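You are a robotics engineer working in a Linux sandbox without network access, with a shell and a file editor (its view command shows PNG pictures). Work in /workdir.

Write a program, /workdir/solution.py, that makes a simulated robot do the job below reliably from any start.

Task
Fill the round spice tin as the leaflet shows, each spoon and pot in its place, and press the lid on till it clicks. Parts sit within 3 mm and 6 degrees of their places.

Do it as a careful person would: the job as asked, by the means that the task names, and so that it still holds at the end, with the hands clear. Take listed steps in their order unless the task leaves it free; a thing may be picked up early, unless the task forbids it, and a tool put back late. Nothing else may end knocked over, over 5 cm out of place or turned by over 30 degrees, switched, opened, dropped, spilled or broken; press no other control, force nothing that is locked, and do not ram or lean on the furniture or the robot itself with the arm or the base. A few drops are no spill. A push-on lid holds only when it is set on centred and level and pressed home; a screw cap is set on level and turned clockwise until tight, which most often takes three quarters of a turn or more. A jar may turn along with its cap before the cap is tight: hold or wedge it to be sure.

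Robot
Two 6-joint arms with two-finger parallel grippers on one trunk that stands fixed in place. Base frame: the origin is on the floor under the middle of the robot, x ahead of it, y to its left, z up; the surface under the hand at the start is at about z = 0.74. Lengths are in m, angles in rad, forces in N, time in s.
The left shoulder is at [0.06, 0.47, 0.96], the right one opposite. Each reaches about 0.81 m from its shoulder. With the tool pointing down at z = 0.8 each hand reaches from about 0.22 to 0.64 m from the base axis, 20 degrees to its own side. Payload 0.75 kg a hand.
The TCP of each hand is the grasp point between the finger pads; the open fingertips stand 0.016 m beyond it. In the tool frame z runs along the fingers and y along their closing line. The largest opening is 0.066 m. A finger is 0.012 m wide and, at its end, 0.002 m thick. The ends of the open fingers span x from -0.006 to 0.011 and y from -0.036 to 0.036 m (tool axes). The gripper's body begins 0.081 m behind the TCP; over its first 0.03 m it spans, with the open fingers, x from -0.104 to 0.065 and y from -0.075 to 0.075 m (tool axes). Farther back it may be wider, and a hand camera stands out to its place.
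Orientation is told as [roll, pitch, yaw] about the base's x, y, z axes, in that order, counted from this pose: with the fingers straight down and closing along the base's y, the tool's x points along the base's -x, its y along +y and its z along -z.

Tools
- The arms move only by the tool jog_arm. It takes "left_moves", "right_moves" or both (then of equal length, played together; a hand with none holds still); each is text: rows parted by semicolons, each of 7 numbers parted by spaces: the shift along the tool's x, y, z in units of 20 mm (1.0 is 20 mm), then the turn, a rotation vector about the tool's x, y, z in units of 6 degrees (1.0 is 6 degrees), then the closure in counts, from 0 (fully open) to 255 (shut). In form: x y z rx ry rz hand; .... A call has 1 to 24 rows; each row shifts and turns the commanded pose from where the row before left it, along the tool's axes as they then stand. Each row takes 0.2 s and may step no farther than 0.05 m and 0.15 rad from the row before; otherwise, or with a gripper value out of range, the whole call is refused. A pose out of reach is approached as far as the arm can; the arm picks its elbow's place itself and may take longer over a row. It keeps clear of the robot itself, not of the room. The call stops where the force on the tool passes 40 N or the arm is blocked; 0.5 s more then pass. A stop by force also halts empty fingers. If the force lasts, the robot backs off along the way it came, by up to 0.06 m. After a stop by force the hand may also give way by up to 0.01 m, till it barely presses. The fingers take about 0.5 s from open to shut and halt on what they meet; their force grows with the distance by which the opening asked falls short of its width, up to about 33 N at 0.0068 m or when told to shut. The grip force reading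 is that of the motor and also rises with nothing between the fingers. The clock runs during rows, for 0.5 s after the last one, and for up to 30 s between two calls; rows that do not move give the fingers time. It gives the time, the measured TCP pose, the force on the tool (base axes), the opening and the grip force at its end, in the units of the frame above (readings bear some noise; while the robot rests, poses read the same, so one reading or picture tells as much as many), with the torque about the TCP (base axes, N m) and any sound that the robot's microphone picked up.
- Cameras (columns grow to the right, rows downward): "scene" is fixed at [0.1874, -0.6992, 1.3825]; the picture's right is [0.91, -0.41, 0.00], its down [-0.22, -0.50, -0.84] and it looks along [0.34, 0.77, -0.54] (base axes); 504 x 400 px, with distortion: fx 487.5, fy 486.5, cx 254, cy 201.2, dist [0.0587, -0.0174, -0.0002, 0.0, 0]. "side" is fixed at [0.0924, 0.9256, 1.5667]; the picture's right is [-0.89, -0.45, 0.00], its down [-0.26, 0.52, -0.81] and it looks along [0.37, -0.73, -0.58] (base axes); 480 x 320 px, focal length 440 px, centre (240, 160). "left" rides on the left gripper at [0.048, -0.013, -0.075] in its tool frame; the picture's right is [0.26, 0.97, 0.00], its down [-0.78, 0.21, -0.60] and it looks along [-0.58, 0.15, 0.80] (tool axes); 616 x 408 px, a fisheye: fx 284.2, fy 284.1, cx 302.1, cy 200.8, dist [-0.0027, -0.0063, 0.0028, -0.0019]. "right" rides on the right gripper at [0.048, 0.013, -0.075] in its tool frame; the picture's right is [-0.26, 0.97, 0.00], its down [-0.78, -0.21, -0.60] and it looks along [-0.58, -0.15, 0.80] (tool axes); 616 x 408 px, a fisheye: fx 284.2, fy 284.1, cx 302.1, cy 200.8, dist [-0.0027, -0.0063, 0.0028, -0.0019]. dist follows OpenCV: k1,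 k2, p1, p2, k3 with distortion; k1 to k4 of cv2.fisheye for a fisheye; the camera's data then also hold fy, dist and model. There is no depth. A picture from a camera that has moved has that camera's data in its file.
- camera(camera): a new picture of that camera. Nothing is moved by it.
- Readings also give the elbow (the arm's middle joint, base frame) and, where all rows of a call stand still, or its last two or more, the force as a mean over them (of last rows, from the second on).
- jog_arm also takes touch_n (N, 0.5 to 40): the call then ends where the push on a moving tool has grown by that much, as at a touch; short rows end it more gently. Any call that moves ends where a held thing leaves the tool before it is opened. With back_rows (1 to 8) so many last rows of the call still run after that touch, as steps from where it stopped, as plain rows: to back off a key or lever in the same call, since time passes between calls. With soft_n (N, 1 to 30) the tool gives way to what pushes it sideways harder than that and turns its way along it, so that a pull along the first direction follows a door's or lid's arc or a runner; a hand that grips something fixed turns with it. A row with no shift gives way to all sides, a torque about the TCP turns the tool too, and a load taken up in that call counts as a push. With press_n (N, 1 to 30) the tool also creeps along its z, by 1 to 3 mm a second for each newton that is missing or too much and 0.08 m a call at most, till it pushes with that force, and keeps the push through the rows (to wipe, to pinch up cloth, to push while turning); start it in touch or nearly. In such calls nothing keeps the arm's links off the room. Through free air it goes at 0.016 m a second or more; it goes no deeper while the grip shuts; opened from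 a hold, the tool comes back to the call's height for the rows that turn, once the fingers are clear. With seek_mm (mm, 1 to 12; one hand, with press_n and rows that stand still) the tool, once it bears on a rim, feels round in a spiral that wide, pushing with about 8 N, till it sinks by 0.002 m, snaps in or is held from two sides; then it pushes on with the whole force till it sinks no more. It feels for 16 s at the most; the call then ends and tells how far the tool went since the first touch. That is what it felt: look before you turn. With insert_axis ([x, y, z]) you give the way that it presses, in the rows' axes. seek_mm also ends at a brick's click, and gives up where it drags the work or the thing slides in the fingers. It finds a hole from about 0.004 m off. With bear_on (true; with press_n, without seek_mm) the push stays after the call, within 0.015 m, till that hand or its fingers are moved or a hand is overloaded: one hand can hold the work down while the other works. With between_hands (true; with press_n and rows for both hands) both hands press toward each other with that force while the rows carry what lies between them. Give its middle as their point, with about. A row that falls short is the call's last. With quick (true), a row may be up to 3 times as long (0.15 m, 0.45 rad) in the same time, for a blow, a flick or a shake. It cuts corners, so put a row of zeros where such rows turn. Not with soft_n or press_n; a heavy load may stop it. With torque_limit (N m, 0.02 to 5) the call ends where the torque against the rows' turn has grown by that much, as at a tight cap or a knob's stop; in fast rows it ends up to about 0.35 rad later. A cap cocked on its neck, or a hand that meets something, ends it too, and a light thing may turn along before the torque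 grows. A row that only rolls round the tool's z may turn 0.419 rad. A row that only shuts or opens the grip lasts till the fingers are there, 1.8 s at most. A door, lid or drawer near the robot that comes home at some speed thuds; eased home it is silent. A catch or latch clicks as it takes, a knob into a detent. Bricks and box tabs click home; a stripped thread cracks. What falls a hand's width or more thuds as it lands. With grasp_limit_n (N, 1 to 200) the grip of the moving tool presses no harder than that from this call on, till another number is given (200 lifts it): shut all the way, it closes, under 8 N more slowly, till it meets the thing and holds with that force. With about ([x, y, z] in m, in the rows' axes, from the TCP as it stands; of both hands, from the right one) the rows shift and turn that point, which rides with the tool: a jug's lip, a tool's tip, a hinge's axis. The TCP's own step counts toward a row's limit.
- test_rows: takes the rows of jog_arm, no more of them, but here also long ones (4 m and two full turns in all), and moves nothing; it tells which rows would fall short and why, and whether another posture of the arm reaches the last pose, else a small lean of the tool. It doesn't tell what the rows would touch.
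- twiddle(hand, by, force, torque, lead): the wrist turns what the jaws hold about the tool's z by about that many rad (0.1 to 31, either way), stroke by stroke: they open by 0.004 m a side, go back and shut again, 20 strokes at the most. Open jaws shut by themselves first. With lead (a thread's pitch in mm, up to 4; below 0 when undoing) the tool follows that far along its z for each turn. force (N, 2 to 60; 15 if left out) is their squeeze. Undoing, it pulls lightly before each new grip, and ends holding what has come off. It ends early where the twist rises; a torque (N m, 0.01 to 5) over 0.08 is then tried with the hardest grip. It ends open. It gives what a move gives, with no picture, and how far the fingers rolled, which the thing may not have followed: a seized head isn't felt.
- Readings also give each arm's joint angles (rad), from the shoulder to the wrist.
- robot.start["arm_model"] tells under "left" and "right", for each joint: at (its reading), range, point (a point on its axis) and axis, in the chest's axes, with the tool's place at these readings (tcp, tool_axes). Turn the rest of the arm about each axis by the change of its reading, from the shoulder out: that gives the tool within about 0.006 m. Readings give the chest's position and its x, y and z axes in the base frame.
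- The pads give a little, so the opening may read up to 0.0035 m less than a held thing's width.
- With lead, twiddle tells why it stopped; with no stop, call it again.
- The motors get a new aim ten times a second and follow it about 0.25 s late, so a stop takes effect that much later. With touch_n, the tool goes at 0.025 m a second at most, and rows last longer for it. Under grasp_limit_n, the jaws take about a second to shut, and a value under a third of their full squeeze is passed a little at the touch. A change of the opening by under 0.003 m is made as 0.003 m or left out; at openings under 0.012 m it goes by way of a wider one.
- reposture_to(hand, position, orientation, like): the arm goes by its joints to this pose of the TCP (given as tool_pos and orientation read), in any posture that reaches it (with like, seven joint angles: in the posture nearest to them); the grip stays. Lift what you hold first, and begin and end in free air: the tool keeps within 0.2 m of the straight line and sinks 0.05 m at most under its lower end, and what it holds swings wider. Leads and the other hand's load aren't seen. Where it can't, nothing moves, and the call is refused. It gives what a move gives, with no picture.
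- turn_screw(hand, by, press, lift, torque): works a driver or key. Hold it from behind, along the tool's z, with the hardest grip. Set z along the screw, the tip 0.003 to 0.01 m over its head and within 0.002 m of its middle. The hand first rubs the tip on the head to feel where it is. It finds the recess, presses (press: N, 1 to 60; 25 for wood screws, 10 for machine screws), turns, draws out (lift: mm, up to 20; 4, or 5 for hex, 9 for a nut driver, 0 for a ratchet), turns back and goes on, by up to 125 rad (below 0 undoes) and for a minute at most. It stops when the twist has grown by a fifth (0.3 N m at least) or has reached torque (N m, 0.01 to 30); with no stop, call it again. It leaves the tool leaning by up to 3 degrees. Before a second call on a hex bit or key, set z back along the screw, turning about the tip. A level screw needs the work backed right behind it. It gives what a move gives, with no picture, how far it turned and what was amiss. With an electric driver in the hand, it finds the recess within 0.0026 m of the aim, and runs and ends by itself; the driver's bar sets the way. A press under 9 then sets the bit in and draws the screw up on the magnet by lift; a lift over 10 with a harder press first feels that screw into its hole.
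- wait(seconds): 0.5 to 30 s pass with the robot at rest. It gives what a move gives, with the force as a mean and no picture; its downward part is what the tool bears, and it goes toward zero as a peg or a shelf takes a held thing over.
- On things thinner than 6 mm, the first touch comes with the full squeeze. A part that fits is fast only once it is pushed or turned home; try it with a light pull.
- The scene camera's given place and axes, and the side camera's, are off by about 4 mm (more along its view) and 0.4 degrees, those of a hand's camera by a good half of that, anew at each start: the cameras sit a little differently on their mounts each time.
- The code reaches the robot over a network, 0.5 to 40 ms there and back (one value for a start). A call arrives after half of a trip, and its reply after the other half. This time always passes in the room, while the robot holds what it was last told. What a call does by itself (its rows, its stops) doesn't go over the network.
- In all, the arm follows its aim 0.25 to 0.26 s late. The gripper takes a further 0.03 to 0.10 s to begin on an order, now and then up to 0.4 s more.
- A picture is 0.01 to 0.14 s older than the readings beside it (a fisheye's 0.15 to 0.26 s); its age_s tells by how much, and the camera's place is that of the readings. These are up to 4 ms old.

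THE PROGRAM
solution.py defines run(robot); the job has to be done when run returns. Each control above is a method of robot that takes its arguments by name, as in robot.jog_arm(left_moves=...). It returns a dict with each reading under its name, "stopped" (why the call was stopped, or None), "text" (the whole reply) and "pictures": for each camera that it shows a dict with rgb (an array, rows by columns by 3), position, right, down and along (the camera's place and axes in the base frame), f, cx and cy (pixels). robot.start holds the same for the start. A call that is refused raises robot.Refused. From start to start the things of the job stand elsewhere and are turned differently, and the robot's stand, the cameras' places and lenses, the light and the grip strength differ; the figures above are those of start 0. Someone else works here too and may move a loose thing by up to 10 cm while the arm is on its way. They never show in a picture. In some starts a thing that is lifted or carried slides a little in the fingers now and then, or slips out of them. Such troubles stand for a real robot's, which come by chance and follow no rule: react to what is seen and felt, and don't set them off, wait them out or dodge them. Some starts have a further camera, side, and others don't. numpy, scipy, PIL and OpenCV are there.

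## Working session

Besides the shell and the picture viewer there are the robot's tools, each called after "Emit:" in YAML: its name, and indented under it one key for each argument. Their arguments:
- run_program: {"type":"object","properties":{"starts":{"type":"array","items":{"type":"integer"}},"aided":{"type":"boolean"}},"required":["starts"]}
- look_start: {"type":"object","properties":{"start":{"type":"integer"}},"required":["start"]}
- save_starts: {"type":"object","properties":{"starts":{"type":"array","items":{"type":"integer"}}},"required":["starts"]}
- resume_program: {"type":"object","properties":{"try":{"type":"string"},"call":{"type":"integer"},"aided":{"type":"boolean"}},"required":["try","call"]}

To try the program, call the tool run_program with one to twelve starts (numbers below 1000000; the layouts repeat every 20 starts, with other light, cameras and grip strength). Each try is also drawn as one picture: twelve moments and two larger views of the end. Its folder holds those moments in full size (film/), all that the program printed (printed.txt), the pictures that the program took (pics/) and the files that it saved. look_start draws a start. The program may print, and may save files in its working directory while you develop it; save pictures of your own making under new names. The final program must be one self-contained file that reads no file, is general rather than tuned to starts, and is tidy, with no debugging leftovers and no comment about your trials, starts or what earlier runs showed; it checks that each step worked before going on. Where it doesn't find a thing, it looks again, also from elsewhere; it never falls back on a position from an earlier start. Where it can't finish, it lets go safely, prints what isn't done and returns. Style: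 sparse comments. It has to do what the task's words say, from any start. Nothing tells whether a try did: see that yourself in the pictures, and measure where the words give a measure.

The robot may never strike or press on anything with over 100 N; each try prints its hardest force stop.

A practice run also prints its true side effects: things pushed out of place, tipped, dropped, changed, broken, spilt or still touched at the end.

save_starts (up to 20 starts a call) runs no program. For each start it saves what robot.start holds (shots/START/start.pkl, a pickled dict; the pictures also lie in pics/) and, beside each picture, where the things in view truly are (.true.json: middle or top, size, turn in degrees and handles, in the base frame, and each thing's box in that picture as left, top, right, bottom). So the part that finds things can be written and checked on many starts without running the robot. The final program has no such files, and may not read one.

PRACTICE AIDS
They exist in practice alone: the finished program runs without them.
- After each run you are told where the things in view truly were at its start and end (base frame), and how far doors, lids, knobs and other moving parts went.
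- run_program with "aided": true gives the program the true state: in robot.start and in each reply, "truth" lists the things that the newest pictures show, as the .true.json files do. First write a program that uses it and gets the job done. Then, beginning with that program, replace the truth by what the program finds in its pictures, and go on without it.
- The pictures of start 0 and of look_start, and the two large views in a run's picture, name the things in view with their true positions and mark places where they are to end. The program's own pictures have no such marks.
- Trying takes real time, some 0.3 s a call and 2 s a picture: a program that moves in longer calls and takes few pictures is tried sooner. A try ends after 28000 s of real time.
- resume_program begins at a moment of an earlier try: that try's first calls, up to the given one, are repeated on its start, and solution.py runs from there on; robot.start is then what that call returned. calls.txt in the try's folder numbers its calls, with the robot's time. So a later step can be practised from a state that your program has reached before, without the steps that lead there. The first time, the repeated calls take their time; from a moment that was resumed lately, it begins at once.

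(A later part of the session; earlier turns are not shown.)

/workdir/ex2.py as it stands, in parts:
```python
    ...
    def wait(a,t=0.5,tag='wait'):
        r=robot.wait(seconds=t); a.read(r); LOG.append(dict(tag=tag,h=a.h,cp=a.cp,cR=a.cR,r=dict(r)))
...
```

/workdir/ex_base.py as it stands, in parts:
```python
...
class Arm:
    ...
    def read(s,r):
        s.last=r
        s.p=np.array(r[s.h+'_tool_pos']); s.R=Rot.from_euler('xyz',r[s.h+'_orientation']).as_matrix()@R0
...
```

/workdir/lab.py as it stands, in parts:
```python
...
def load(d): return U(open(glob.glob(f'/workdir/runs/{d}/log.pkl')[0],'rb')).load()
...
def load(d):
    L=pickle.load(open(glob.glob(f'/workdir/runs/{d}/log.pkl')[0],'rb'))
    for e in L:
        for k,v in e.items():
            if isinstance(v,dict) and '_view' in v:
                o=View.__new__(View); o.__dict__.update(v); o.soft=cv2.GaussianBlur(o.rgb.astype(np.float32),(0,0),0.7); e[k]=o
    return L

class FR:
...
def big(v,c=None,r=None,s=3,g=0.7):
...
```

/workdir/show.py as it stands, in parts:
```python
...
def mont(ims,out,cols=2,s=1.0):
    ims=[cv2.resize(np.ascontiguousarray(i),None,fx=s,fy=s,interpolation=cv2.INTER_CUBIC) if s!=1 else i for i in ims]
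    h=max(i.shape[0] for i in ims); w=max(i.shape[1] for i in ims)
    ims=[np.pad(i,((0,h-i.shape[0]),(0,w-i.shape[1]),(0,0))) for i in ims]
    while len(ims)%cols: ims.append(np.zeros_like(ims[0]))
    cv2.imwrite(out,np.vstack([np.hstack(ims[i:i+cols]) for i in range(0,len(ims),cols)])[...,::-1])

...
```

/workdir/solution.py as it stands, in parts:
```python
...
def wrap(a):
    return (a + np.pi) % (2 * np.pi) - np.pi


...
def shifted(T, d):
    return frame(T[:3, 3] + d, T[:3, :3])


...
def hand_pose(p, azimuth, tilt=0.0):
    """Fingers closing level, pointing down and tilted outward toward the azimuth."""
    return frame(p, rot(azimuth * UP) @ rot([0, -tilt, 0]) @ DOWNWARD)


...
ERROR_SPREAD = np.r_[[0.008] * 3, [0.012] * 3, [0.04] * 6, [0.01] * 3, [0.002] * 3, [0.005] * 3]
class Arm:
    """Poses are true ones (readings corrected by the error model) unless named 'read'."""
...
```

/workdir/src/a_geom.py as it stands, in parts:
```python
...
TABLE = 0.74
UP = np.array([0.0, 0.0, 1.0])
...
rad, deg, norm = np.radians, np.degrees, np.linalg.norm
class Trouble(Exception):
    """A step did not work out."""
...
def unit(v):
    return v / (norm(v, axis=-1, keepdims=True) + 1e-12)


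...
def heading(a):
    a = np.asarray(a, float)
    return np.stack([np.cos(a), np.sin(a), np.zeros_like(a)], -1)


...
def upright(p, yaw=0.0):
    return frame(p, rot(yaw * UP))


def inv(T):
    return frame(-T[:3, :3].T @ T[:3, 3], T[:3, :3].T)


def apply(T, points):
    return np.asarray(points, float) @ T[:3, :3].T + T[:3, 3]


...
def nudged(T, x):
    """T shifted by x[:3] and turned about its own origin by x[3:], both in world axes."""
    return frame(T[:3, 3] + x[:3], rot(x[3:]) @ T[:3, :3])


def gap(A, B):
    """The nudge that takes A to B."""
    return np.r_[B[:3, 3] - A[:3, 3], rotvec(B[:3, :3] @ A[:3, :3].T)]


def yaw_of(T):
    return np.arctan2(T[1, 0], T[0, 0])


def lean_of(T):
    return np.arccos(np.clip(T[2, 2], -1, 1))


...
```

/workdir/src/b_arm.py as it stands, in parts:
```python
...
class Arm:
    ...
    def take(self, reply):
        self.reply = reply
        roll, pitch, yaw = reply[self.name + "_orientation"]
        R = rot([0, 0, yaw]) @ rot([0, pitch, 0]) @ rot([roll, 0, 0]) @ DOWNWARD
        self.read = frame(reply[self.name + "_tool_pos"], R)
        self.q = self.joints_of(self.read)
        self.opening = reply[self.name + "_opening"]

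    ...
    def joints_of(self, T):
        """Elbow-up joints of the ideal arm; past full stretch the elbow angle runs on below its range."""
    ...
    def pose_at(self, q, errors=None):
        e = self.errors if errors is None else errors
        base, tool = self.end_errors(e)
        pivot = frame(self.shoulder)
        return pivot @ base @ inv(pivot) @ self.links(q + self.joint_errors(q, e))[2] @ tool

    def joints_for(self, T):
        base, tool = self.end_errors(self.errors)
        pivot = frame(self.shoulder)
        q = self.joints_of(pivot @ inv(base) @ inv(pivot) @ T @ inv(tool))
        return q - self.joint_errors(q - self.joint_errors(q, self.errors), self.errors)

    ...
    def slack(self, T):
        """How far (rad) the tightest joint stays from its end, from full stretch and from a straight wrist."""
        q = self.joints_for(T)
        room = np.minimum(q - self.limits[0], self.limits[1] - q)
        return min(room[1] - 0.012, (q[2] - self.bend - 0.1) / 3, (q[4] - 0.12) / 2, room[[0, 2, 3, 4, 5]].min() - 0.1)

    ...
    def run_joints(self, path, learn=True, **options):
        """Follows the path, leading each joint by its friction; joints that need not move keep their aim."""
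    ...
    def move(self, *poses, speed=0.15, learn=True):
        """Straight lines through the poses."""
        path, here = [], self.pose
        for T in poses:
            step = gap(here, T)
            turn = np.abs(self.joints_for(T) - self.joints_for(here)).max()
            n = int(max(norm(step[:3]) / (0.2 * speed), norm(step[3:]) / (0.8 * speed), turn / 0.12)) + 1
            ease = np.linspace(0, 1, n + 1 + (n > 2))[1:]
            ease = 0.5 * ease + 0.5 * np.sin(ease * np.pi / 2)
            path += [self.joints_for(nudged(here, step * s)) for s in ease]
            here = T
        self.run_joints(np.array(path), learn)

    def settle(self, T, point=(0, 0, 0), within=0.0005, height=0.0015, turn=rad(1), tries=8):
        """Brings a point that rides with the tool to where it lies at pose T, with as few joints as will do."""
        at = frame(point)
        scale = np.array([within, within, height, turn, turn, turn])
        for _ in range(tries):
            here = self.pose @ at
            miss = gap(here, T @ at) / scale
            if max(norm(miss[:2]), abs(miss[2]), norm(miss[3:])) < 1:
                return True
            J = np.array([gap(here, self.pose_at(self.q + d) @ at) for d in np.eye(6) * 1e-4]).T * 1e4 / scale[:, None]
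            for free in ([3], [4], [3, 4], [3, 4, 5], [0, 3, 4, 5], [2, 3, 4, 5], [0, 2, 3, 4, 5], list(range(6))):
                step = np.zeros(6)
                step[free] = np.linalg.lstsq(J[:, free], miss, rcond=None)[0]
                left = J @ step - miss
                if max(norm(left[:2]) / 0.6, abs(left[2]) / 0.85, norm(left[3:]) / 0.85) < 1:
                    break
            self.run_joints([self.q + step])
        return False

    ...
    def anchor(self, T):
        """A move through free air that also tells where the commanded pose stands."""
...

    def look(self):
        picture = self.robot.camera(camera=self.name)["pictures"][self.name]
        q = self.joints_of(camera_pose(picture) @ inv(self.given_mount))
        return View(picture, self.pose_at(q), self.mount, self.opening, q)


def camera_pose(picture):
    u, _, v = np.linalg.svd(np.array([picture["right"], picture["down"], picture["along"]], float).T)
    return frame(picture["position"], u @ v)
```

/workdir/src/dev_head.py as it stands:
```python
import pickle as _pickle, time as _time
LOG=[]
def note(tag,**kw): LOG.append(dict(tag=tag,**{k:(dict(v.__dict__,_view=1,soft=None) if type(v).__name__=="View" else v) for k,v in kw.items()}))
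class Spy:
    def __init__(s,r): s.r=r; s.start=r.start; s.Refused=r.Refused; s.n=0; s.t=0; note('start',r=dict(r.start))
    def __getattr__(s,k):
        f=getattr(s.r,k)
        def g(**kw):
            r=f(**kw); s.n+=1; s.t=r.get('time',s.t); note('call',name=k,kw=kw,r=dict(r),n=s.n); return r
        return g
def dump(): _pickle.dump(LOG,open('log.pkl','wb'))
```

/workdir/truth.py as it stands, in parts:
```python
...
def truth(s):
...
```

View /workdir/v/f.png

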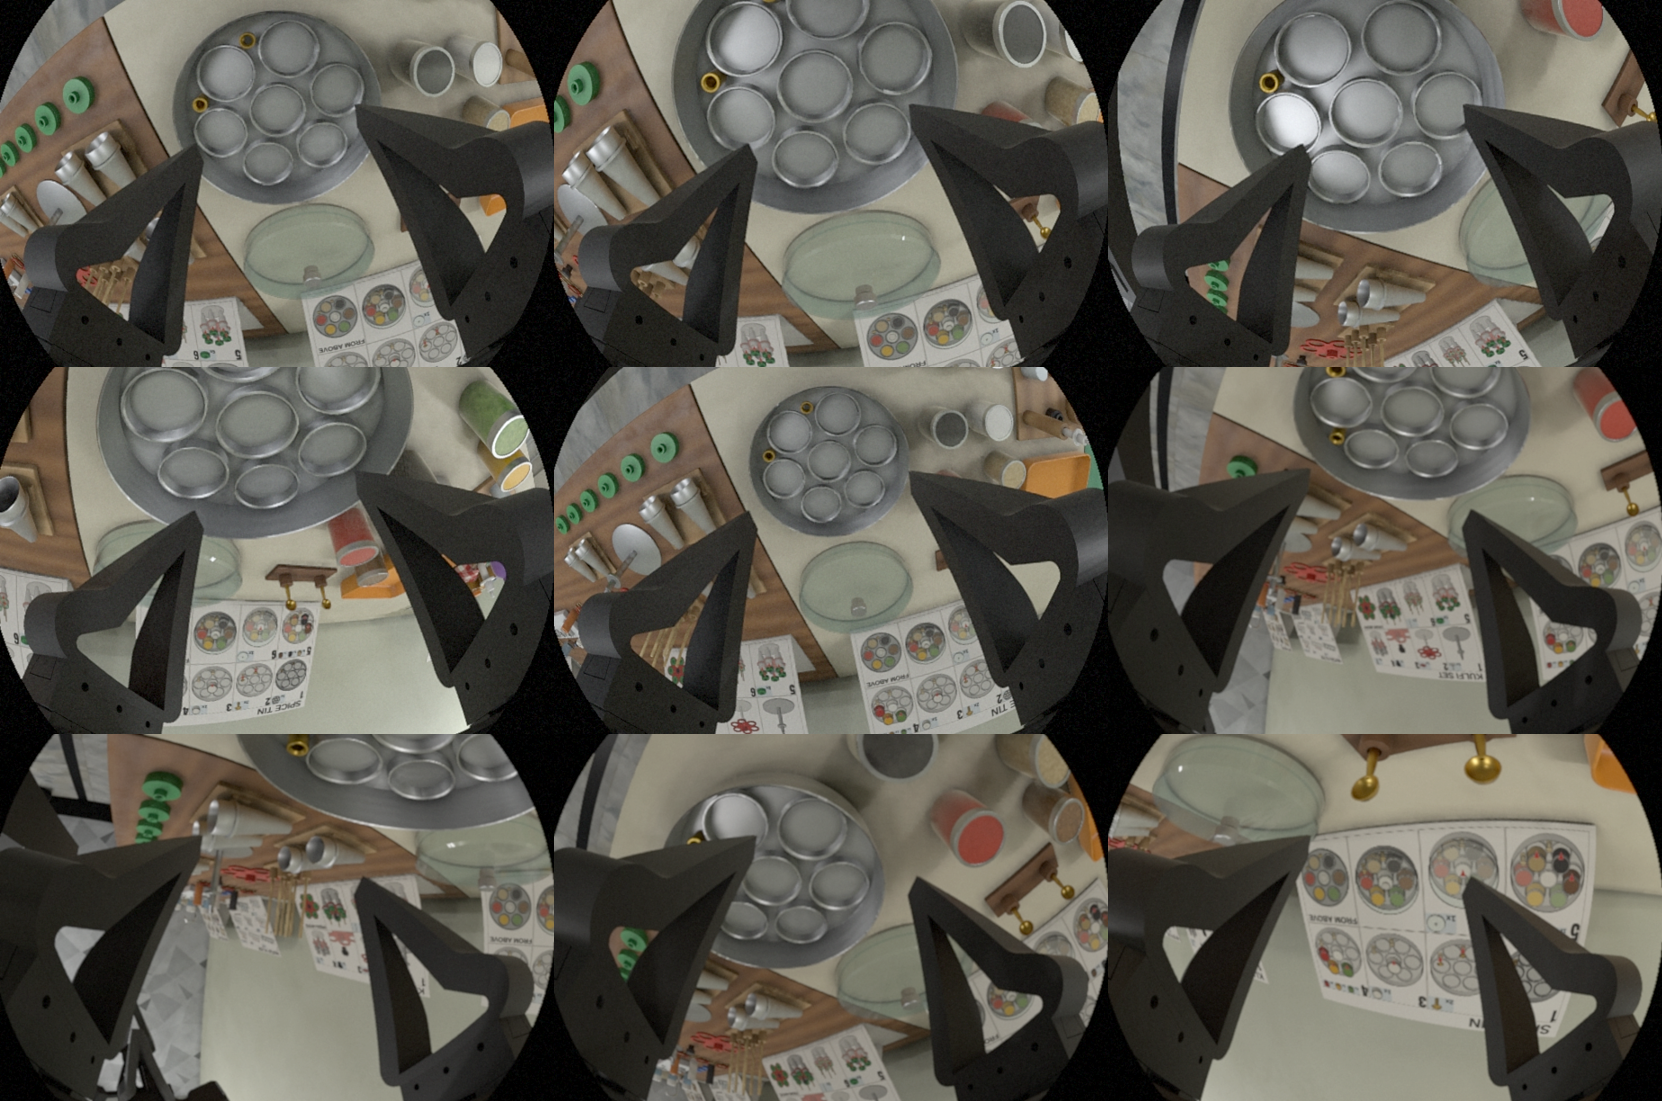

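```bash
cd /workdir && cat > src/c_view.py <<'E'


# ---------------------------------------------------------------- pictures

# A finger's outline as the camera sees it, from its inner face: outer edge, the two tip corners, inner edge.
FINGER_OUTLINE = np.array([[12.8, 11.4, -4.7], [9.7, 0.25, 15.3], [-0.4, 0.05, 15.3], [-9.3, 2.5, -9.7]]) * 1e-3
FINGER_ROOT = np.array([[22, 3, -30], [22, 27, -22], [-30, 6, -68], [22, 40, -68], [22, 3, -68]]) * 1e-3


class View:
    """A fisheye picture of a hand camera with the true pose that it was taken from."""

    def __init__(self, picture, tool, mount, opening, q):
        self.rgb = picture["rgb"]
        self.soft = cv2.GaussianBlur(self.rgb.astype(np.float32), (0, 0), 0.7)
        self.focal = np.array([picture["f"], picture["fy"]])
        self.centre = np.array([picture["cx"], picture["cy"]])
        self.dist = np.r_[np.array(picture["dist"])[::-1], 1.0]
        self.tool, self.mount, self.opening, self.q = tool, mount, opening, q
        self.screens = []
        self.free = np.zeros(self.rgb.shape[:2], np.uint8)
        self.free[4:-4, 4:-4] = 1
        self.free &= cv2.circle(np.zeros_like(self.free), tuple(int(c) for c in self.centre), 300, 1, -1)
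        corners = np.vstack([FINGER_OUTLINE, FINGER_ROOT]) + [0, opening / 2, 0]
        cloud = np.linspace(corners[:, None], corners[None], 6).reshape(-1, 3)
        for side in (1, -1):
            hull = cv2.convexHull(self.project(apply(tool, cloud * [1, side, 1])).round().astype(np.int32))
            cv2.polylines(cv2.fillConvexPoly(self.free, hull, 0), [hull], True, 0, 7)

    @property
    def pose(self):
        return self.tool @ self.mount

    @property
    def eye(self):
        return self.pose[:3, 3]

    def project(self, points):
        c = apply(inv(self.pose), points)
        r = np.hypot(c[..., 0], c[..., 1]) + 1e-12
        angle = np.minimum(np.arctan2(r, c[..., 2]), 1.4)
        return self.centre + self.focal * c[..., :2] * (angle * np.polyval(self.dist, angle ** 2) / r)[..., None]

    def rays(self, pixels):
        xy = (np.asarray(pixels, float) - self.centre) / self.focal
        r = angle = norm(xy, axis=-1, keepdims=True)
        for _ in range(4):
            angle = r / np.polyval(self.dist, angle ** 2)
        return np.concatenate([unit(xy) * np.sin(angle), np.cos(angle)], -1) @ self.pose[:3, :3].T

    def on_plane(self, pixels, z):
        d = self.rays(pixels)
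        return self.eye + d * ((z - self.eye[2]) / d[..., 2:])

    def sample(self, pixels, image=None, how=cv2.INTER_LINEAR):
        image = self.soft if image is None else image
        flat = pixels.reshape(-1, pixels.shape[-2], 2).astype(np.float32)
        return cv2.remap(image, flat, None, how).reshape(pixels.shape[:-1] + image.shape[2:])

    def sees(self, points):
        """Which points are in the picture and not behind a finger or a screen (an upright cylinder)."""
        seen = self.sample(self.project(points), self.free, cv2.INTER_NEAREST) > 0
        d = self.eye - points
        for top, radius in self.screens:
            share = ((top[:2] - points[..., :2]) * d[..., :2]).sum(-1) / ((d[..., :2] ** 2).sum(-1) + 1e-12)
            rise = (top[2] - points[..., 2]) / np.maximum(d[..., 2], 1e-6)
            nearest = points + d * np.clip(share, 0, np.clip(rise, 0, 1))[..., None]
            seen &= (rise < 0.01) | (norm(nearest[..., :2] - top[:2], axis=-1) > radius)
        return seen

    def plan(self, middle, half, step):
        """The picture laid onto the level plane through the middle: colours, seen mask and the points."""
        s = np.arange(-half, half, step)
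        points = middle + np.stack(np.meshgrid(s, s, [0.0], indexing="ij"), -1)[:, :, 0]
        return self.sample(self.project(points)), self.sees(points), points

    def trace(self, points, along, response, reach):
        """Seeks each model point's edge across its line: the normals, offsets (px) and strengths."""
        at = self.project(points)
        tangent = unit(self.project(points + 1e-4 * along) - at)
        normal = np.c_[-tangent[:, 1], tangent[:, 0]]
        steps = np.arange(-2 * int(reach + 2), 2 * int(reach + 2) + 1) / 2
        score = response(self.sample(at[:, None] + steps[:, None] * normal[:, None]))
        steps = steps[4:-4]
        best = (score * (1 - 0.3 * (steps / reach) ** 2)).argmax(1).clip(1, len(steps) - 2)
        a, b, c = (score[np.arange(len(at)), best + i] for i in (-1, 0, 1))
        offset = steps[best] + 0.25 * np.clip((c - a) / np.maximum(2 * b - a - c, 1e-6), -1, 1)
        return normal, offset, b * (b >= np.maximum(a, c))


# Responses to colour profiles across an edge, sampled each half pixel; over 1 counts as an edge.
def shade(rgb):
    return np.log(rgb.mean(-1) + 12)


def brass(rgb):
    return (rgb[..., :2].min(-1) - rgb[..., 2]) / (rgb[..., :2].mean(-1) + 15)


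def rise(p):
    return p[:, 6:-2] - p[:, 2:-6]


def brighter(profile):
    return rise(shade(profile)) / 0.15


def ridge(profile):
    p = shade(profile)
    return (p[:, 4:-4] - (p[:, 8:] + p[:, :-8]) / 2) / 0.035


def any_edge(profile):
    return norm(rise(np.log(profile + 12)), axis=-1) / 0.11


def leaves_brass(profile):
    return -rise(brass(profile)) / 0.08


def segment(a, b, n):
    a, b = np.array(a, float), np.array(b, float)
    return a + (b - a) * (np.arange(n)[:, None] + 0.5) / n, np.tile(unit(b - a), (n, 1))


def circle(centre, radius, n=48):
    """Points and tangents; seen from above, profiles cross it outward."""
    a = np.arange(n) * 2 * np.pi / n
    return centre + np.reshape(radius, (-1, 1)) * heading(a), heading(a + np.pi / 2)


class Fit:
    """Pulls a thing's outline onto the edges in the views.

    outline(eye) gives (points, tangents, response) lists in the thing's own frame; spread tells how far
    the pose may go (shift and turn in world axes). share is the part of the visible outline that was met.
    """

    def __init__(self, views, outline, pose, spread, reaches=(8, 5, 3, 2), masked=True):
        self.pose, self.share, self.count = pose, 0.0, 0
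        prior = np.diag(1 / np.square(spread))
        self.weight = np.zeros((6, 6))
        for reach in reaches:
            rows = [self.measure(view, *part, reach, masked) for view in views for part in outline(apply(inv(self.pose), view.eye))]
            rows = np.vstack(rows)
            J, offset, strong = rows[:, :6], rows[:, 6], rows[:, 7] > 1
            step, so_far = np.zeros(6), gap(pose, self.pose)
            for scale in np.geomspace(reach, max(reach / 4, 0.6), 6):
                w = strong / (1 + ((offset - J @ step) / scale) ** 2) ** 2
                self.weight = J.T @ (w[:, None] * J)
                step = np.linalg.solve(self.weight + prior, J.T @ (w * offset) - prior @ so_far)
            self.pose = nudged(self.pose, step)
            self.count = int((strong & (np.abs(offset - J @ step) < 0.9)).sum())
            self.share = self.count / max(len(rows), 1)

    def measure(self, view, points, along, response, reach, masked):
        points, along = apply(self.pose, points), along @ self.pose[:3, :3].T
        if masked and len(points):
            seen = view.sees(points)
            points, along = points[seen], along[seen]
        if not len(points):
            return np.zeros((0, 8))
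        normal, offset, strength = view.trace(points, along, response, reach)
        slope = ((view.project(points[:, None] + 1e-5 * np.eye(3)) - view.project(points)[:, None]) * normal[:, None]).sum(-1) * 1e5
        return np.c_[slope, np.cross(points - self.pose[:3, 3], slope), offset, strength]


def peaks(score, apart, count):
    """Indices of the highest maxima of a map."""
    top = score >= cv2.dilate(score, np.ones((2 * apart + 1,) * 2, np.uint8))
    spots = np.argwhere(top & (score > 0))
    return [tuple(s) for s in spots[np.argsort(-score[tuple(spots.T)])][:count]]
E
cat > src/d_things.py <<'E'


# ---------------------------------------------------------------- the tin (frame on the table under its middle)

TIN_RADIUS, TIN_HEIGHT = 0.1, 0.044
RING_PITCH, RING_RADIUS, RING_HEIGHT = 0.0646, 0.02757, 0.0173
RINGS = np.vstack([np.zeros(3), RING_PITCH * heading(rad(60) * np.arange(6))])
SOCKETS = 0.08 * heading(rad([-90, -30])) + 0.025 * UP


def over_wall(points, eye):
    """Which points in the tin are seen over its wall."""
    crossing = points + (eye - points) * ((TIN_HEIGHT - points[:, 2:]) / (eye[2] - points[:, 2:]))
    return norm(crossing[:, :2], axis=1) < TIN_RADIUS - 0.003


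def tin_outline(eye):
    points, along = (np.vstack(part) for part in zip(*(circle(ring + RING_HEIGHT * UP, RING_RADIUS, 36) for ring in RINGS)))
    seen = over_wall(points, eye)
    rim = circle(TIN_HEIGHT * UP, TIN_RADIUS, 120)[0]
    near = rim[:, :2] @ eye[:2] > TIN_RADIUS ** 2
    return [(points[seen], along[seen], ridge), (*circle(TIN_HEIGHT * UP, TIN_RADIUS - 0.001 * near, 120), any_edge)]


def turned_by_sockets(view, tin):
    """The rings look alike each sixth of a turn; the brass sockets tell which it is."""
    patch = np.vstack([circle(np.zeros(3), r, 12)[0] for r in (0.003, 0.006)])
    tint = []
    for k in range(6):
        points = apply(tin @ upright(np.zeros(3), rad(60) * k), SOCKETS[0] + patch)
        tint.append(brass(view.sample(view.project(points))).mean())
    pairs = np.minimum(tint, np.roll(tint, -1)) - np.median(tint)
    return tin @ upright(np.zeros(3), rad(60) * pairs.argmax()) if pairs.max() > 0.05 else None


def find_tin(view, middle, half=0.3):
    """The empty tin, as it lies from this view."""
    step = 0.0015
    rgb, seen, points = view.plan(np.r_[middle[:2], TABLE + RING_HEIGHT], half, step)
    grey = shade(rgb)
    lines = np.clip(grey - cv2.GaussianBlur(grey, (0, 0), 2), -0.08, 0.08) * seen
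    lines = cv2.GaussianBlur(lines, (0, 0), 1)
    best, turn = np.zeros(lines.shape, np.float32), np.zeros(lines.shape)
    for yaw in rad(np.arange(0, 60, 5)):
        for size in (0.94, 1, 1.06):
            mask = np.zeros((141, 141), np.float32)
            for ring in apply(upright(np.zeros(3), yaw), RINGS):
                cv2.circle(mask, tuple(int(v) for v in (ring[1::-1] * size / step + 70.5)), int(RING_RADIUS * size / step + 0.5), 1)
            score = cv2.filter2D(lines, -1, mask / mask.sum(), borderType=cv2.BORDER_CONSTANT)
            turn[score > best] = yaw
            best = np.maximum(best, score)
    fits = [Fit([view], tin_outline, upright(points[s] - RING_HEIGHT * UP, turn[s]), [0.02] * 3 + [0.1] * 3, (5, 4, 3, 3, 2, 2))
            for s in peaks(best, 10, 5)]
    fits = [f for f in fits if f.share > 0.55 and f.count > 130]
    return max(fits, key=lambda f: f.share) if fits else None


# ---------------------------------------------------------------- calibration

def fit_mount(views):
    """The camera's place on the hand, from the open fingers, which stay dark while the background changes."""
    view = copy.copy(views[0])
    view.tool, view.soft = np.eye(4), np.max([v.soft for v in views], 0)
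    outline = []
    for side in (1, -1):
        corners = (FINGER_OUTLINE + [0, view.opening / 2, 0]) * [1, side, 1]
        for a, b in zip(corners, corners[1:]):
            points, along = segment(a + 0.12 * (b - a), b + 0.12 * (a - b), 12)
            outline.append((points, side * along, brighter))
    fit = Fit([view], lambda eye: outline, np.eye(4), [0.003] * 3 + [0.004] * 3, (20, 14, 8, 4, 2), masked=False)
    if fit.share < 0.6:
        raise Trouble("the fingers were not seen")
    return inv(fit.pose) @ view.mount


def fit_errors(arms, sights, tin):
    """The arms' reading errors and the tin's pose from sights: (arm, joints, the tin in the camera's frame)."""
    n = len(ERROR_SPREAD)

    def misses(x):
        goal = nudged(tin, np.r_[x[-3:-1], 0, 0, 0, x[-1]])
        errors = {arm: x[n * i:n * i + n] for i, arm in enumerate(arms)}
        return np.array([gap(goal, arm.pose_at(q, errors[arm]) @ arm.mount @ seen) for arm, q, seen in sights]) / SIGHT_SPREAD

    spread = np.r_[np.tile(ERROR_SPREAD, len(arms)), 0.1, 0.1, 0.5]
    x = np.r_[np.concatenate([arm.errors for arm in arms]), 0, 0, 0]
    x = least_squares(lambda x: np.r_[np.arcsinh(misses(x).ravel() / 2) * 2, x / spread], x, x_scale=spread, max_nfev=5).x
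    for i, arm in enumerate(arms):
        arm.errors = x[n * i:n * i + n]
    return nudged(tin, np.r_[x[-3:-1], 0, 0, 0, x[-1]]), misses(x)


SIGHT_SPREAD = np.array([0.0007] * 3 + [0.004] * 3)
E
sed -i '1i import copy\n' src/a_geom.py
cat > an8.py <<'E'
from lab import *
import time
for s in (0,3,5):
    L=load(f'004_start{s}'); st=L[0]['r']; E=[e for e in L if e['tag']=='cal']
    arms={h:Arm(FR(st),h) for h in ('left','right')}
    def view(e):
        a=arms[e['h']]; p=e['r']['pictures'][e['h']]; q=a.joints_of(camera_pose(p)@inv(a.given_mount)); return View(p,a.pose_at(q),a.mount,0.0659,q)
    for h,a in arms.items():
        V=[view(e) for e in E if e['h']==h]; m=fit_mount(V[3:9]); print(s,h,gap(a.mount,m)*1e3); a.mount=m
    ims=[];S=[]
    for e in E[2:]:
        v=view(e); t=time.time(); f=find_tin(v,np.array([0.45,-0.05]))
        T=f and turned_by_sockets(v,f.pose)
        print(e['h'],f and ('%.2f %d'%(f.share,f.count),f.pose[:3,3]*1e3,'%.1f'%deg(lean_of(f.pose))),None if T is None else '%.1f'%deg(yaw_of(T)),'%.1fs'%(time.time()-t))
        im,d=big(v,s=1); im[v.free==0]//=2; im[v.free==0,2]+=60
        if f:
            for p,_,_ in tin_outline(apply(inv(f.pose),v.eye)): d(v.project(apply(f.pose,p)),rr=.6)
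        if T is not None: S.append((arms[e['h']],v.q,inv(v.pose)@T)); tin=upright([*T[:2,3],TABLE],yaw_of(T))
        ims.append(im)
    t=time.time(); tin,m=fit_errors(list(arms.values()),S,tin); print(tin[:3,3]*1e3,deg(yaw_of(tin)),time.time()-t); print((m*SIGHT_SPREAD*1e3).std(0))
    mont(ims[::3][:9],'v/f.png',3,0.9)
    break
E
python3 an8.py
```

```text
0 left [-2.93 -3.33 -0.02 -0.13  0.03  0.34]
0 right [-0.21 -1.29  0.15 -0.75 -0.13  1.21]
right ('0.82 269', array([ 423.36, -127.45,  735.52]), '2.7') -83.8 0.3s
right ('0.79 230', array([ 422.48, -126.35,  734.73]), '2.5') None 0.3s
right None None 0.3s
right None None 0.3s
right ('0.75 222', array([ 423.62, -125.44,  737.29]), '1.6') -83.7 0.3s
right ('0.73 223', array([ 425.1 , -125.46,  737.98]), '1.4') -83.8 0.3s
right None None 0.3s
right ('0.70 192', array([ 419.87, -124.89,  733.56]), '2.7') None 0.3s
right None None 0.3s
right None None 0.3s
right ('0.77 283', array([ 423.04, -130.86,  734.14]), '2.6') -84.1 0.3s
left ('0.75 199', array([ 414.73, -112.06,  738.11]), '4.6') None 0.3s
left ('0.82 181', array([ 416.76, -114.63,  741.6 ]), '4.6') -82.7 0.3s
left ('0.77 229', array([ 414.45, -110.17,  736.1 ]), '4.5') -83.0 0.3s
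left ('0.71 148', array([ 418.26, -111.25,  738.27]), '4.5') None 0.3s
left ('0.74 228', array([ 422.05, -106.74,  735.72]), '4.5') -82.5 0.3s
left None None 0.3s
left ('0.77 213', array([ 424.26, -106.3 ,  735.73]), '4.2') -81.9 0.3s
left ('0.77 245', array([ 419.8 , -111.5 ,  741.73]), '4.7') -83.1 0.3s
left ('0.68 177', array([ 415.22, -112.87,  740.69]), '4.6') None 0.3s
left ('0.75 223', array([ 408.96, -113.28,  738.23]), '4.2') None 0.3s
left ('0.75 147', array([ 419.24, -113.77,  743.54]), '4.5') None 0.3s
left None None 0.3s
left None None 0.3s
left None None 0.3s
[ 431.59 -114.31  740.  ] -85.44663218088799 0.2704770565032959
[0.13 0.1  0.42 3.22 2.88 1.28]
```

View /workdir/v/f.png

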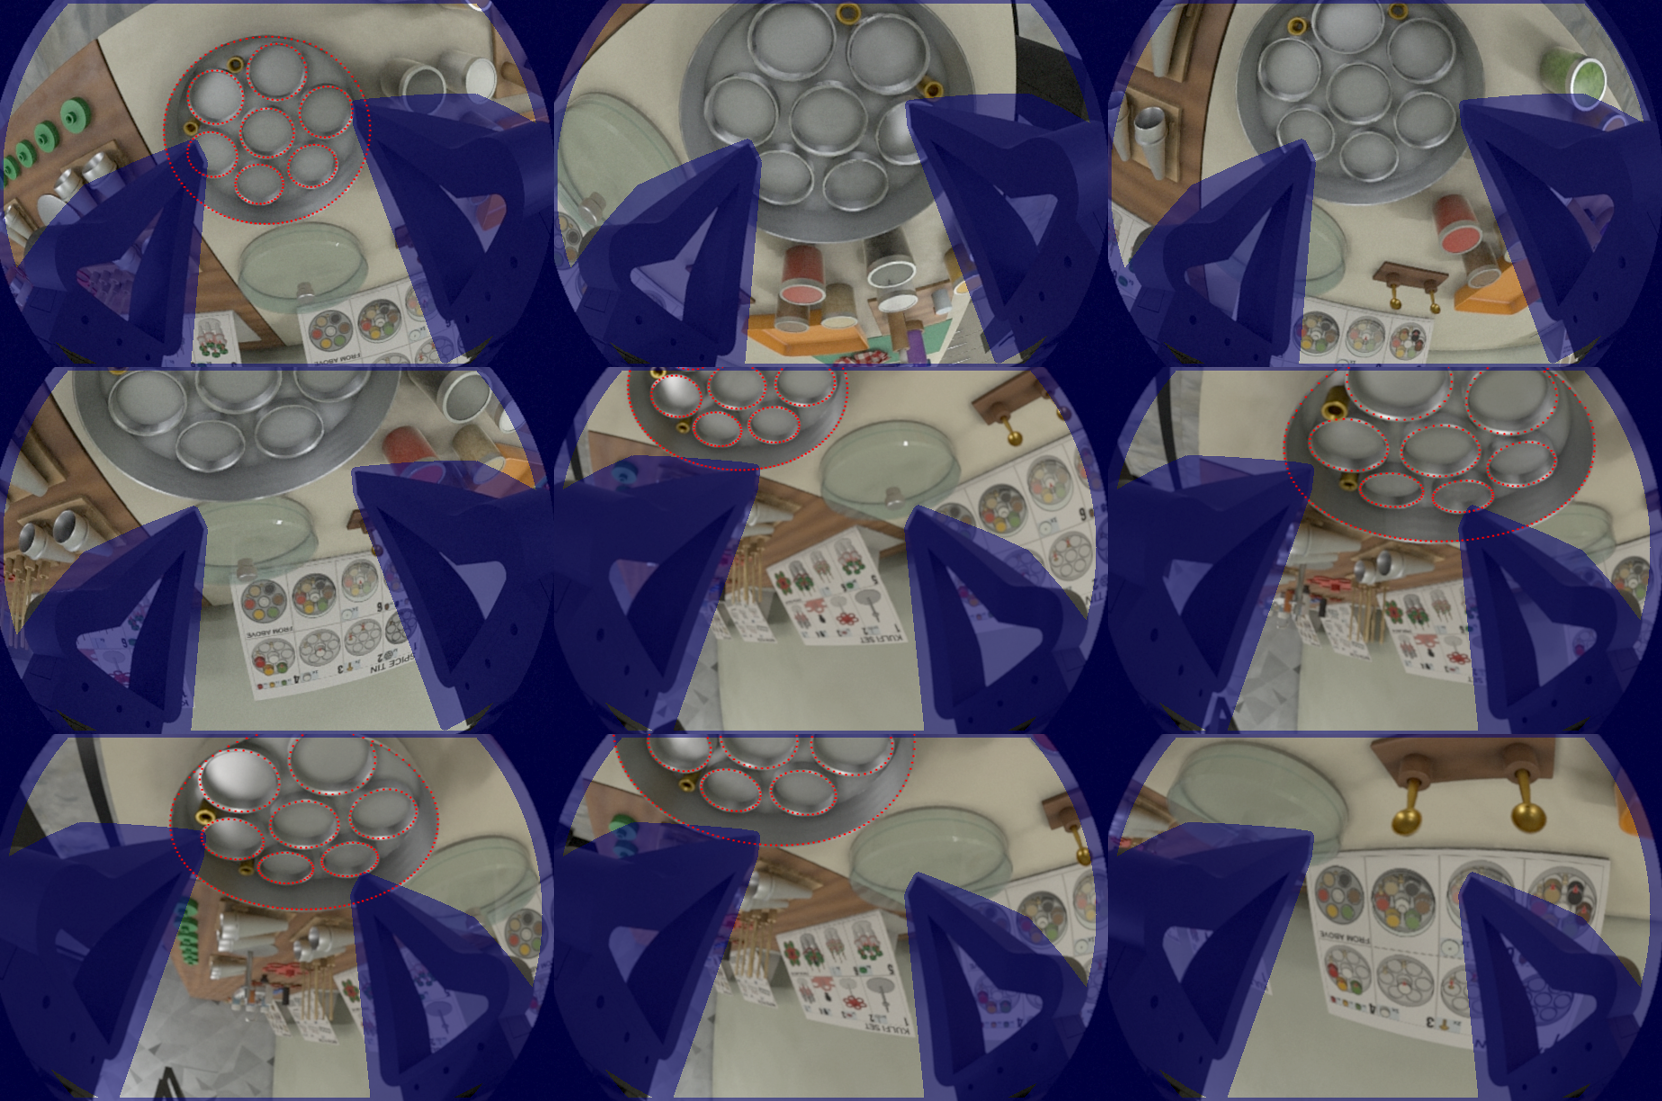

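```bash
cd /workdir && cat > an9.py <<'E'
from lab import *
L=load(f'004_start0'); st=L[0]['r']; E=[e for e in L if e['tag']=='cal']
arms={h:Arm(FR(st),h) for h in ('left','right')}
def view(e):
    a=arms[e['h']]; p=e['r']['pictures'][e['h']]; q=a.joints_of(camera_pose(p)@inv(a.given_mount)); return View(p,a.pose_at(q),a.mount,0.0659,q)
F0=Fit; ims=[]
class Fit(F0):
    def __init__(s,v,o,p,*a,**k):
        super().__init__(v,o,p,*a,**k); print('  ',p[:3,3]*1e3,'%.0f'%deg(yaw_of(p)),'->',s.pose[:3,3]*1e3,'%.0f %.2f %d'%(deg(yaw_of(s.pose)),s.share,s.count)); FS.append(s)
import lab; lab.Fit=Fit
for i in (5,8):
    v=view(E[i]); FS=[]; find_tin(v,np.array([.45,-.05])); print()
    rgb,seen,pts=v.plan(np.array([.42,-.12,.7573]),.15,.0015); g=shade(rgb); l=np.clip(g-cv2.GaussianBlur(g,(0,0),2),-.08,.08)*seen
    ims.append(cv2.resize(np.repeat((l/.08*127+128).astype(np.uint8)[...,None],3,2),None,fx=3,fy=3))
    im,d=big(v,(300,150),(170,150),2); f=FS[0]
    for p,_,_ in tin_outline(apply(inv(f.pose),v.eye)): d(v.project(apply(f.pose,p)),rr=.8)
    ims.append(im)
mont(ims,'v/f.png',2)
E
python3 an9.py
```

```text
   [456.   47.5 740. ] 35 -> [453.8   36.78 748.55] 36 0.28 90
   [450. 115. 740.] 35 -> [449.65 106.26 743.37] 38 0.23 74
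   [393.  76. 740.] 5 -> [393.97  70.28 742.87] 6 0.25 72
   [580.5  86.5 740. ] 0 -> [584.61 104.28 728.03] -1 0.23 42
   [354.  131.5 740. ] 5 -> [351.74 122.94 741.29] 0 0.18 43

   [ 460.5 -290.   740. ] 15 -> [ 460.28 -287.98  739.6 ] 15 0.14 37
   [ 478.5 -290.   740. ] 15 -> [ 479.48 -289.84  739.33] 11 0.17 48
   [661.5  97.  740. ] 5 -> [666.06  99.49 737.67] 5 0.20 63
   [ 469.5 -260.   740. ] 20 -> [ 461.07 -250.63  753.82] 20 0.16 42
   [ 441. -278.  740.] 50 -> [ 444.07 -280.88  734.09] 52 0.11 30
```

```bash
cd /workdir && python3 - <<'E'
s=open('src/c_view.py').read()
s=s.replace('''def peaks(score''','''def roundness(rgb, seen, radius, width=1.0):
    """For each spot of a plan, how well the edges around it follow a circle of this radius (px): 1 at most."""
    colour = cv2.GaussianBlur(np.log(rgb + 12), (0, 0), 0.6)
    slope = np.gradient(colour, axis=0) + 1j * np.gradient(colour, axis=1)
    field = (slope ** 2).mean(-1) / ((np.abs(slope) ** 2).mean(-1) + 0.015 ** 2) * seen
    s = np.arange(-int(radius + 2 * width), int(radius + 2 * width) + 1)
    spot = s[:, None] + 1j * s
    band = np.exp(-0.5 * ((np.abs(spot) - radius) / width) ** 2)
    mask = band / band.sum() * np.exp(2j * np.angle(spot))
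    total = lambda image, kernel: cv2.filter2D(image.astype(np.float32), -1, kernel, borderType=cv2.BORDER_CONSTANT)
    return (total(field.real, mask.real) + total(field.imag, mask.imag)) / np.maximum(total(seen, band / band.sum()), 0.7)


def peaks(score''')
open('src/c_view.py','w').write(s)
s=open('src/d_things.py').read()
a=s.index('    grey = shade(rgb)'); b=s.index('    fits = [Fit([view], tin_outline')
s=s[:a]+'''    rings = roundness(rgb, seen, RING_RADIUS / step, 1.5)
    yaws = rad(np.arange(0, 60, 3))
    scores = [sum(np.roll(rings, (-ring[:2] / step).round().astype(int), (0, 1)) for ring in apply(upright(np.zeros(3), yaw), RINGS))
              for yaw in yaws]
    best, turn = np.max(scores, 0), yaws[np.argmax(scores, 0)]
'''+s[b:]
s=s.replace("(5, 4, 3, 3, 2, 2))\n            for s in peaks(best, 10, 5)]","(8, 6, 4, 3, 2, 2))\n            for s in peaks(best, 10, 4)]")
open('src/d_things.py','w').write(s)
E
sed -i 's/^    break//; s/        print(e\[.h.\],f and.*/        print(e["h"][0],f and "%.2f"%f.share,"-" if T is None else "%.0f"%deg(yaw_of(T)),end=" | ")/' an8.py; python3 an8.py
```

```text
0 left [-2.93 -3.33 -0.02 -0.13  0.03  0.34]
0 right [-0.21 -1.29  0.15 -0.75 -0.13  1.21]
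r 0.83 -84 | r 0.80 - | r 0.75 -84 | r 0.71 -84 | r 0.75 -84 | r 0.74 -84 | r 0.79 -84 | r 0.71 - | r None - | r 0.72 - | r 0.77 -84 | l 0.75 - | l 0.83 -83 | l 0.77 -83 | l 0.70 - | l 0.73 -83 | l None - | l 0.75 -82 | l 0.75 -83 | l 0.70 - | l 0.76 - | l 0.77 - | l None - | l None - | l None - | [ 433.73 -112.32  740.  ] -85.29277463941268 0.38094282150268555
[0.18 1.15 0.68 6.32 3.25 2.31]
3 left [ 3.04 -0.96  1.23  0.5   0.24 -0.81]
3 right [-2.4   1.15  0.57  1.33  0.38 -2.11]
r 0.78 -76 | r 0.73 -76 | r 0.78 -75 | r 0.79 -75 | r 0.84 -76 | r 0.75 -76 | r 0.75 -76 | r 0.76 -75 | r None - | r 0.75 -135 | r 0.75 -76 | l 0.80 -79 | l 0.81 -79 | l 0.77 -79 | l 0.68 - | l 0.74 -79 | l 0.71 - | l 0.73 -80 | l 0.70 -78 | l 0.76 -79 | l 0.77 -79 | l 0.75 - | l None - | l None - | l None - | [ 408.37 -115.28  740.  ] -78.0179885659596 0.4123566150665283
[  0.31   0.78   0.54   7.24   2.   240.21]
5 left [ 0.63  2.83  0.3  -0.65  0.46  0.51]
5 right [ 0.8   0.05  0.65  0.53  0.19 -0.44]
r 0.84 -97 | r 0.79 - | r 0.81 -98 | r 0.81 -98 | r 0.78 -98 | r 0.78 -97 | r 0.78 -98 | r 0.73 - | r None - | r 0.73 - | r 0.80 -96 | l 0.79 - | l 0.79 - | l 0.78 - | l 0.70 - | l 0.75 -95 | l 0.73 - | l 0.76 -95 | l 0.76 -95 | l 0.75 - | l 0.77 -94 | l 0.76 - | l None - | l None - | l None - | [ 393.39 -129.26  740.  ] -93.44445759697948 0.3276643753051758
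[0.17 0.15 0.37 2.76 2.09 1.41]
```

```bash
cd /workdir && python3 - <<'E'
s=open('src/b_arm.py').read()
s=s.replace('''    def settle(self''','''    def swing(self, *poses):
        """By the joints through the poses, for the way through free air."""
        path, here = [], self.q
        for T in poses:
            goal = self.joints_for(T)
            n = int((np.abs(goal - here) / [0.08, 0.08, 0.1, 0.14, 0.14, 0.14]).max()) + 2
            path += [here + (goal - here) * s for s in easing(n)]
            here = goal
        self.run_joints(np.array(path))

    def settle(self''')
s=s.replace('''            ease = np.linspace(0, 1, n + 1 + (n > 2))[1:]
            ease = 0.5 * ease + 0.5 * np.sin(ease * np.pi / 2)
            path += [self.joints_for(nudged(here, step * s)) for s in ease]
''','''            path += [self.joints_for(nudged(here, step * s)) for s in easing(n + (n > 2))]
''')
s=s.replace('''def camera_pose(''','''def easing(n):
    s = np.arange(1, n + 1) / n
    return 0.5 * s + 0.5 * np.sin(s * np.pi / 2)


def camera_pose(''')
s=s.replace('''    def look(self):
''','''    def viewpoint(self, point, azimuth, tilt, distance, bearing=rad(18)):
        """The pose that shows the point at this distance, the bearing ahead of the fingers' line."""
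        T = hand_pose(np.zeros(3), azimuth, tilt)
        sight = self.mount[:3, 3] * [1, 0, 1] + distance * np.array([-np.sin(bearing), 0, np.cos(bearing)])
        return shifted(T, point - apply(T, sight))

    def bearing(self, point):
        return np.arctan2(point[1] - self.shoulder[1], point[0] - self.shoulder[0])

    def look(self):
        self.take(self.robot.wait(seconds=0.5))
''')
open('src/b_arm.py','w').write(s)
s=open('src/d_things.py').read()
a=s.index('def turned_by_sockets'); b=s.index('def find_tin')
s=s[:a]+'''def socket_tints(view, tin):
    """How much brass shows in each of the six gaps between the rings, from the first socket's on."""
    patch = np.vstack([circle(np.zeros(3), r, 12)[0] for r in (0.003, 0.006)])
    tints = np.full(6, np.nan)
    for k in range(6):
        points = apply(upright(np.zeros(3), rad(60) * k), SOCKETS[0] + patch)
        if over_wall(points, apply(inv(tin), view.eye)).all() and view.sees(apply(tin, points)).all():
            tints[k] = brass(view.sample(view.project(apply(tin, points)))).mean()
    return tints


def sixth_turn(T, k):
    return T @ upright(np.zeros(3), rad(60) * k)


def turned_like(T, other):
    return sixth_turn(T, round(wrap(yaw_of(other) - yaw_of(T)) / rad(60)))


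'''+s[b:]
open('src/d_things.py','w').write(s)
E
cat > src/g_job.py <<'E'


# ---------------------------------------------------------------- the job

FREE_HEIGHT = TABLE + 0.22
# Calibration views: azimuth from the shoulder's bearing, tilt, distance, bearing in the picture (degrees, m).
SIGHTS = [(0, 0, 0.21, 18), (0, 30, 0.2, 18), (45, 28, 0.22, 15), (75, 0, 0.24, 26), (0, -15, 0.22, 20), (0, 10, 0.33, 28),
          (-75, 0, 0.24, 26), (-45, 28, 0.22, 15), (0, 42, 0.22, 15), (-30, 8, 0.27, 33), (30, 8, 0.27, 33)]


class Job:
    def __init__(self, robot):
        self.robot = robot
        self.left, self.right = self.arms = [Arm(robot, name) for name in ("left", "right")]
        self.tin = None

    def park(self, arm):
        side = np.sign(arm.shoulder[1])
        self.go(arm, hand_pose([0.33, 0.33 * side, TABLE + 0.3], -0.5 * side))

    def go(self, arm, T):
        arm.swing(T)

    def wake(self):
        for arm in self.arms:
            arm.anchor(shifted(arm.read, 0.02 * UP))
            self.park(arm)

    def search_tin(self):
        for x, y in ((0.36, -0.1), (0.3, -0.22), (0.36, 0.0), (0.45, -0.2)):
            self.go(self.right, hand_pose([x, y, TABLE + 0.26], 0.3))
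            view = self.right.look()
            note('search', v=view)
            fit = find_tin(view, np.array([x + 0.08, y]))
            if fit:
                return upright(np.r_[fit.pose[:2, 3], TABLE], yaw_of(fit.pose))
        raise Trouble("the tin was not found")

    def calibrate(self):
        """Learns each arm's reading errors from views of the empty tin."""
        tin = self.search_tin()
        middle = tin[:3, 3] + RING_HEIGHT * UP
        sights, tints = [], []
        for arm in (self.right, self.left):
            views = []
            for azimuth, tilt, distance, bearing in SIGHTS:
                T = arm.viewpoint(middle, arm.bearing(middle) + rad(azimuth), rad(tilt), distance, rad(bearing))
                if arm.slack(T) > 0.02:
                    self.go(arm, T)
                    views.append(arm.look())
            self.park(arm)
            arm.mount = fit_mount(views)
            for view in views:
                view.mount = arm.mount
                fit = find_tin(view, middle, 0.16)
                note('cal', h=arm.name, v=view, T=fit and fit.pose, w=fit and fit.weight, share=fit and fit.share)
                if fit:
                    seen = turned_like(fit.pose, tin)
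                    sights.append((arm, view.q, inv(view.pose) @ seen))
                    tints.append(socket_tints(view, seen))
        tin, misses = fit_errors(self.arms, sights, tin)
        tints = np.nanmedian(tints, 0)
        self.tin = sixth_turn(tin, np.minimum(tints, np.roll(tints, -1)).argmax())
        note('calib', tin=self.tin, misses=misses, tints=tints, errors=[a.errors for a in self.arms])
E
cat > ex5.py <<'E'
def run(robot):
    robot=Spy(robot); j=Job(robot); L,R=j.arms
    tr={}
    for t in robot.start['truth']: tr.setdefault(t['name'],[]).append(t)
    def shot(a,tag,T):
        if a.slack(T)<0: print('skip',tag); return
        a.swing(T); note('shot',kind=tag,h=a.name,v=a.look())
    try:
        j.wake(); j.calibrate()
        A,B=apply(j.tin,SOCKETS)
        shot(R,'survey',hand_pose([0.36,-0.02,0.98],rad(75),rad(12)))
        shot(R,'survey',hand_pose([0.50,-0.12,0.98],rad(20),rad(10)))
        shot(R,'high',hand_pose([0.45,-0.12,0.92],rad(20),rad(10)))
        for az,ti,d in((0,0,.15),(90,0,.15),(45,25,.16),(90,35,.16)):
            shot(R,'socket',R.viewpoint((A+B)/2,rad(az),rad(ti),d,rad(12)))
        shot(R,'high',hand_pose([0.45,-0.12,0.92],rad(20),rad(10)))
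        if 'spice tin lid' in tr:
            c=np.array(tr['spice tin lid'][0]['centre']); c[2]=0.80
            for ti,d in((20,.25),(30,.17),(33,.13)): shot(R,'lid',R.viewpoint(c,R.bearing(c),rad(ti),d,rad(20)))
        shot(R,'high',hand_pose([0.45,-0.12,0.95],rad(20),rad(10)))
        for n,ti in(('cardamom',5),('pepper',18),('salt',40),('chilli',36)):
            if n+' pot' in tr:
                c=np.array(tr[n+' pot'][0]['centre']); c[2]=0.85
                shot(R,'pot',hand_pose(c,R.bearing(c),rad(ti)))
        shot(R,'high',hand_pose([0.40,-0.12,0.97],rad(20),rad(10))); j.park(R)
        shot(L,'survey',hand_pose([0.38,0.15,1.0],rad(-45),0))
        shot(L,'survey',hand_pose([0.54,0.15,0.98],rad(-25),rad(10)))
        for t in tr.get('spice spoon',[]):
            c=np.array(t['centre'])
            for daz,ti,d in((0,25,.22),(25,45,.16),(0,50,.135)): shot(L,'spoon',L.viewpoint(c,L.bearing(c)+rad(daz),rad(ti),d,rad(6)))
        shot(L,'high',hand_pose([0.50,0.15,0.98],rad(-25),rad(10))); j.park(L)
    finally: dump()
E
cat > mk.sh <<'E'
cat src/dev_head.py src/[a-y]_*.py "$@" > solution.py && python3 -m pyflakes solution.py 2>/dev/null; python3 -m py_compile solution.py
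E
sh mk.sh ex5.py; python3 - <<'E'
from lab import *
st=pickle.load(open('shots/0/start.pkl','rb'))
for h in ('left','right'):
    a=Arm(FR(st),h); m=np.array([.41,-.12,.757])
    for az,ti,d,b in SIGHTS:
        T=a.viewpoint(m,a.bearing(m)+rad(az),rad(ti),d,rad(b)); print(h,az,ti,T[:3,3],'%.2f'%a.slack(T),a.joints_for(T))
for t in __import__('truth').truth(0)[11:]: print(t['name'],t.get('centre'),t.get('size'))
E
```

```text
left 0 0 [ 0.4  -0.11  0.88] -5.14 [ 1.04  1.2  -5.01 -0.    1.75 -0.  ]
left 0 30 [ 0.37 -0.06  0.85] 0.25 [ 1.04  0.72  1.27 -0.    0.63  0.  ]
left 45 28 [ 0.34 -0.1   0.87] 0.13 [ 1.24  0.98  0.69 -0.43  1.22  1.09]
left 75 0 [ 0.36 -0.14  0.9 ] -5.68 [ 1.12  1.17 -5.54 -0.    1.77  1.39]
left 0 -15 [ 0.41 -0.13  0.89] -11.07 [  1.04   1.21 -10.93   0.     2.     0.  ]
left 0 10 [0.34 0.   0.95] 0.27 [ 1.04  0.56  1.12 -0.    1.28  0.  ]
left -75 0 [ 0.45 -0.08  0.9 ] -5.68 [ 0.95  1.17 -5.54 -0.    1.77 -1.39]
left -45 28 [ 0.43 -0.05  0.87] 0.13 [ 0.83  0.98  0.69  0.43  1.22 -1.09]
left 0 42 [ 0.36 -0.04  0.85] 0.04 [ 1.04  0.57  1.64 -0.    0.2   0.  ]
left -30 8 [ 0.41 -0.    0.89] 0.17 [ 0.9   0.85  0.8   0.09  1.38 -0.67]
left 30 8 [ 0.31 -0.06  0.89] 0.17 [ 1.17  0.85  0.8  -0.09  1.38  0.67]
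right 0 0 [ 0.4  -0.13  0.88] 0.38 [ 0.79  0.51  1.44  0.    1.19 -0.  ]
right 0 30 [ 0.36 -0.17  0.85] 0.05 [ 0.79  0.21  2.18  0.    0.23 -0.  ]
right 45 28 [ 0.41 -0.19  0.87] 0.34 [ 0.48  0.33  1.87  0.62  0.8  -1.49]
right 75 0 [ 0.44 -0.17  0.9 ] 0.36 [ 0.67  0.51  1.38  0.    1.25 -1.42]
right 0 -15 [ 0.42 -0.11  0.89] 0.20 [ 0.79  0.8   0.91 -0.    1.69  0.  ]
right 0 10 [ 0.31 -0.22  0.95] 0.44 [ 0.79 -0.06  2.03 -0.    1.   -0.  ]
right -75 0 [ 0.36 -0.09  0.9 ] 0.36 [0.9  0.51 1.38 0.   1.25 1.42]
right -45 28 [ 0.34 -0.12  0.87] 0.34 [ 1.09  0.33  1.87 -0.62  0.8   1.49]
right 0 42 [ 0.34 -0.19  0.85] -0.19 [ 0.79  0.13  2.43 -3.14  0.14  3.14]
right -30 8 [ 0.29 -0.15  0.89] 0.41 [ 0.98  0.2   1.91 -0.11  0.93  0.78]
right 30 8 [ 0.38 -0.24  0.89] 0.41 [ 0.59  0.2   1.91  0.11  0.93 -0.78]
mister pump [0.409, 0.215, 0.817] [0.024, 0.024, 0.138]
mister cap [0.33, 0.225, 0.765] [0.029, 0.029, 0.035]
spray button [0.33, 0.288, 0.756] [0.016, 0.016, 0.017]
mister bottle [0.39, 0.362, 0.81] [0.052, 0.052, 0.125]
mister collar [0.41, 0.28, 0.76] [0.032, 0.032, 0.025]
```

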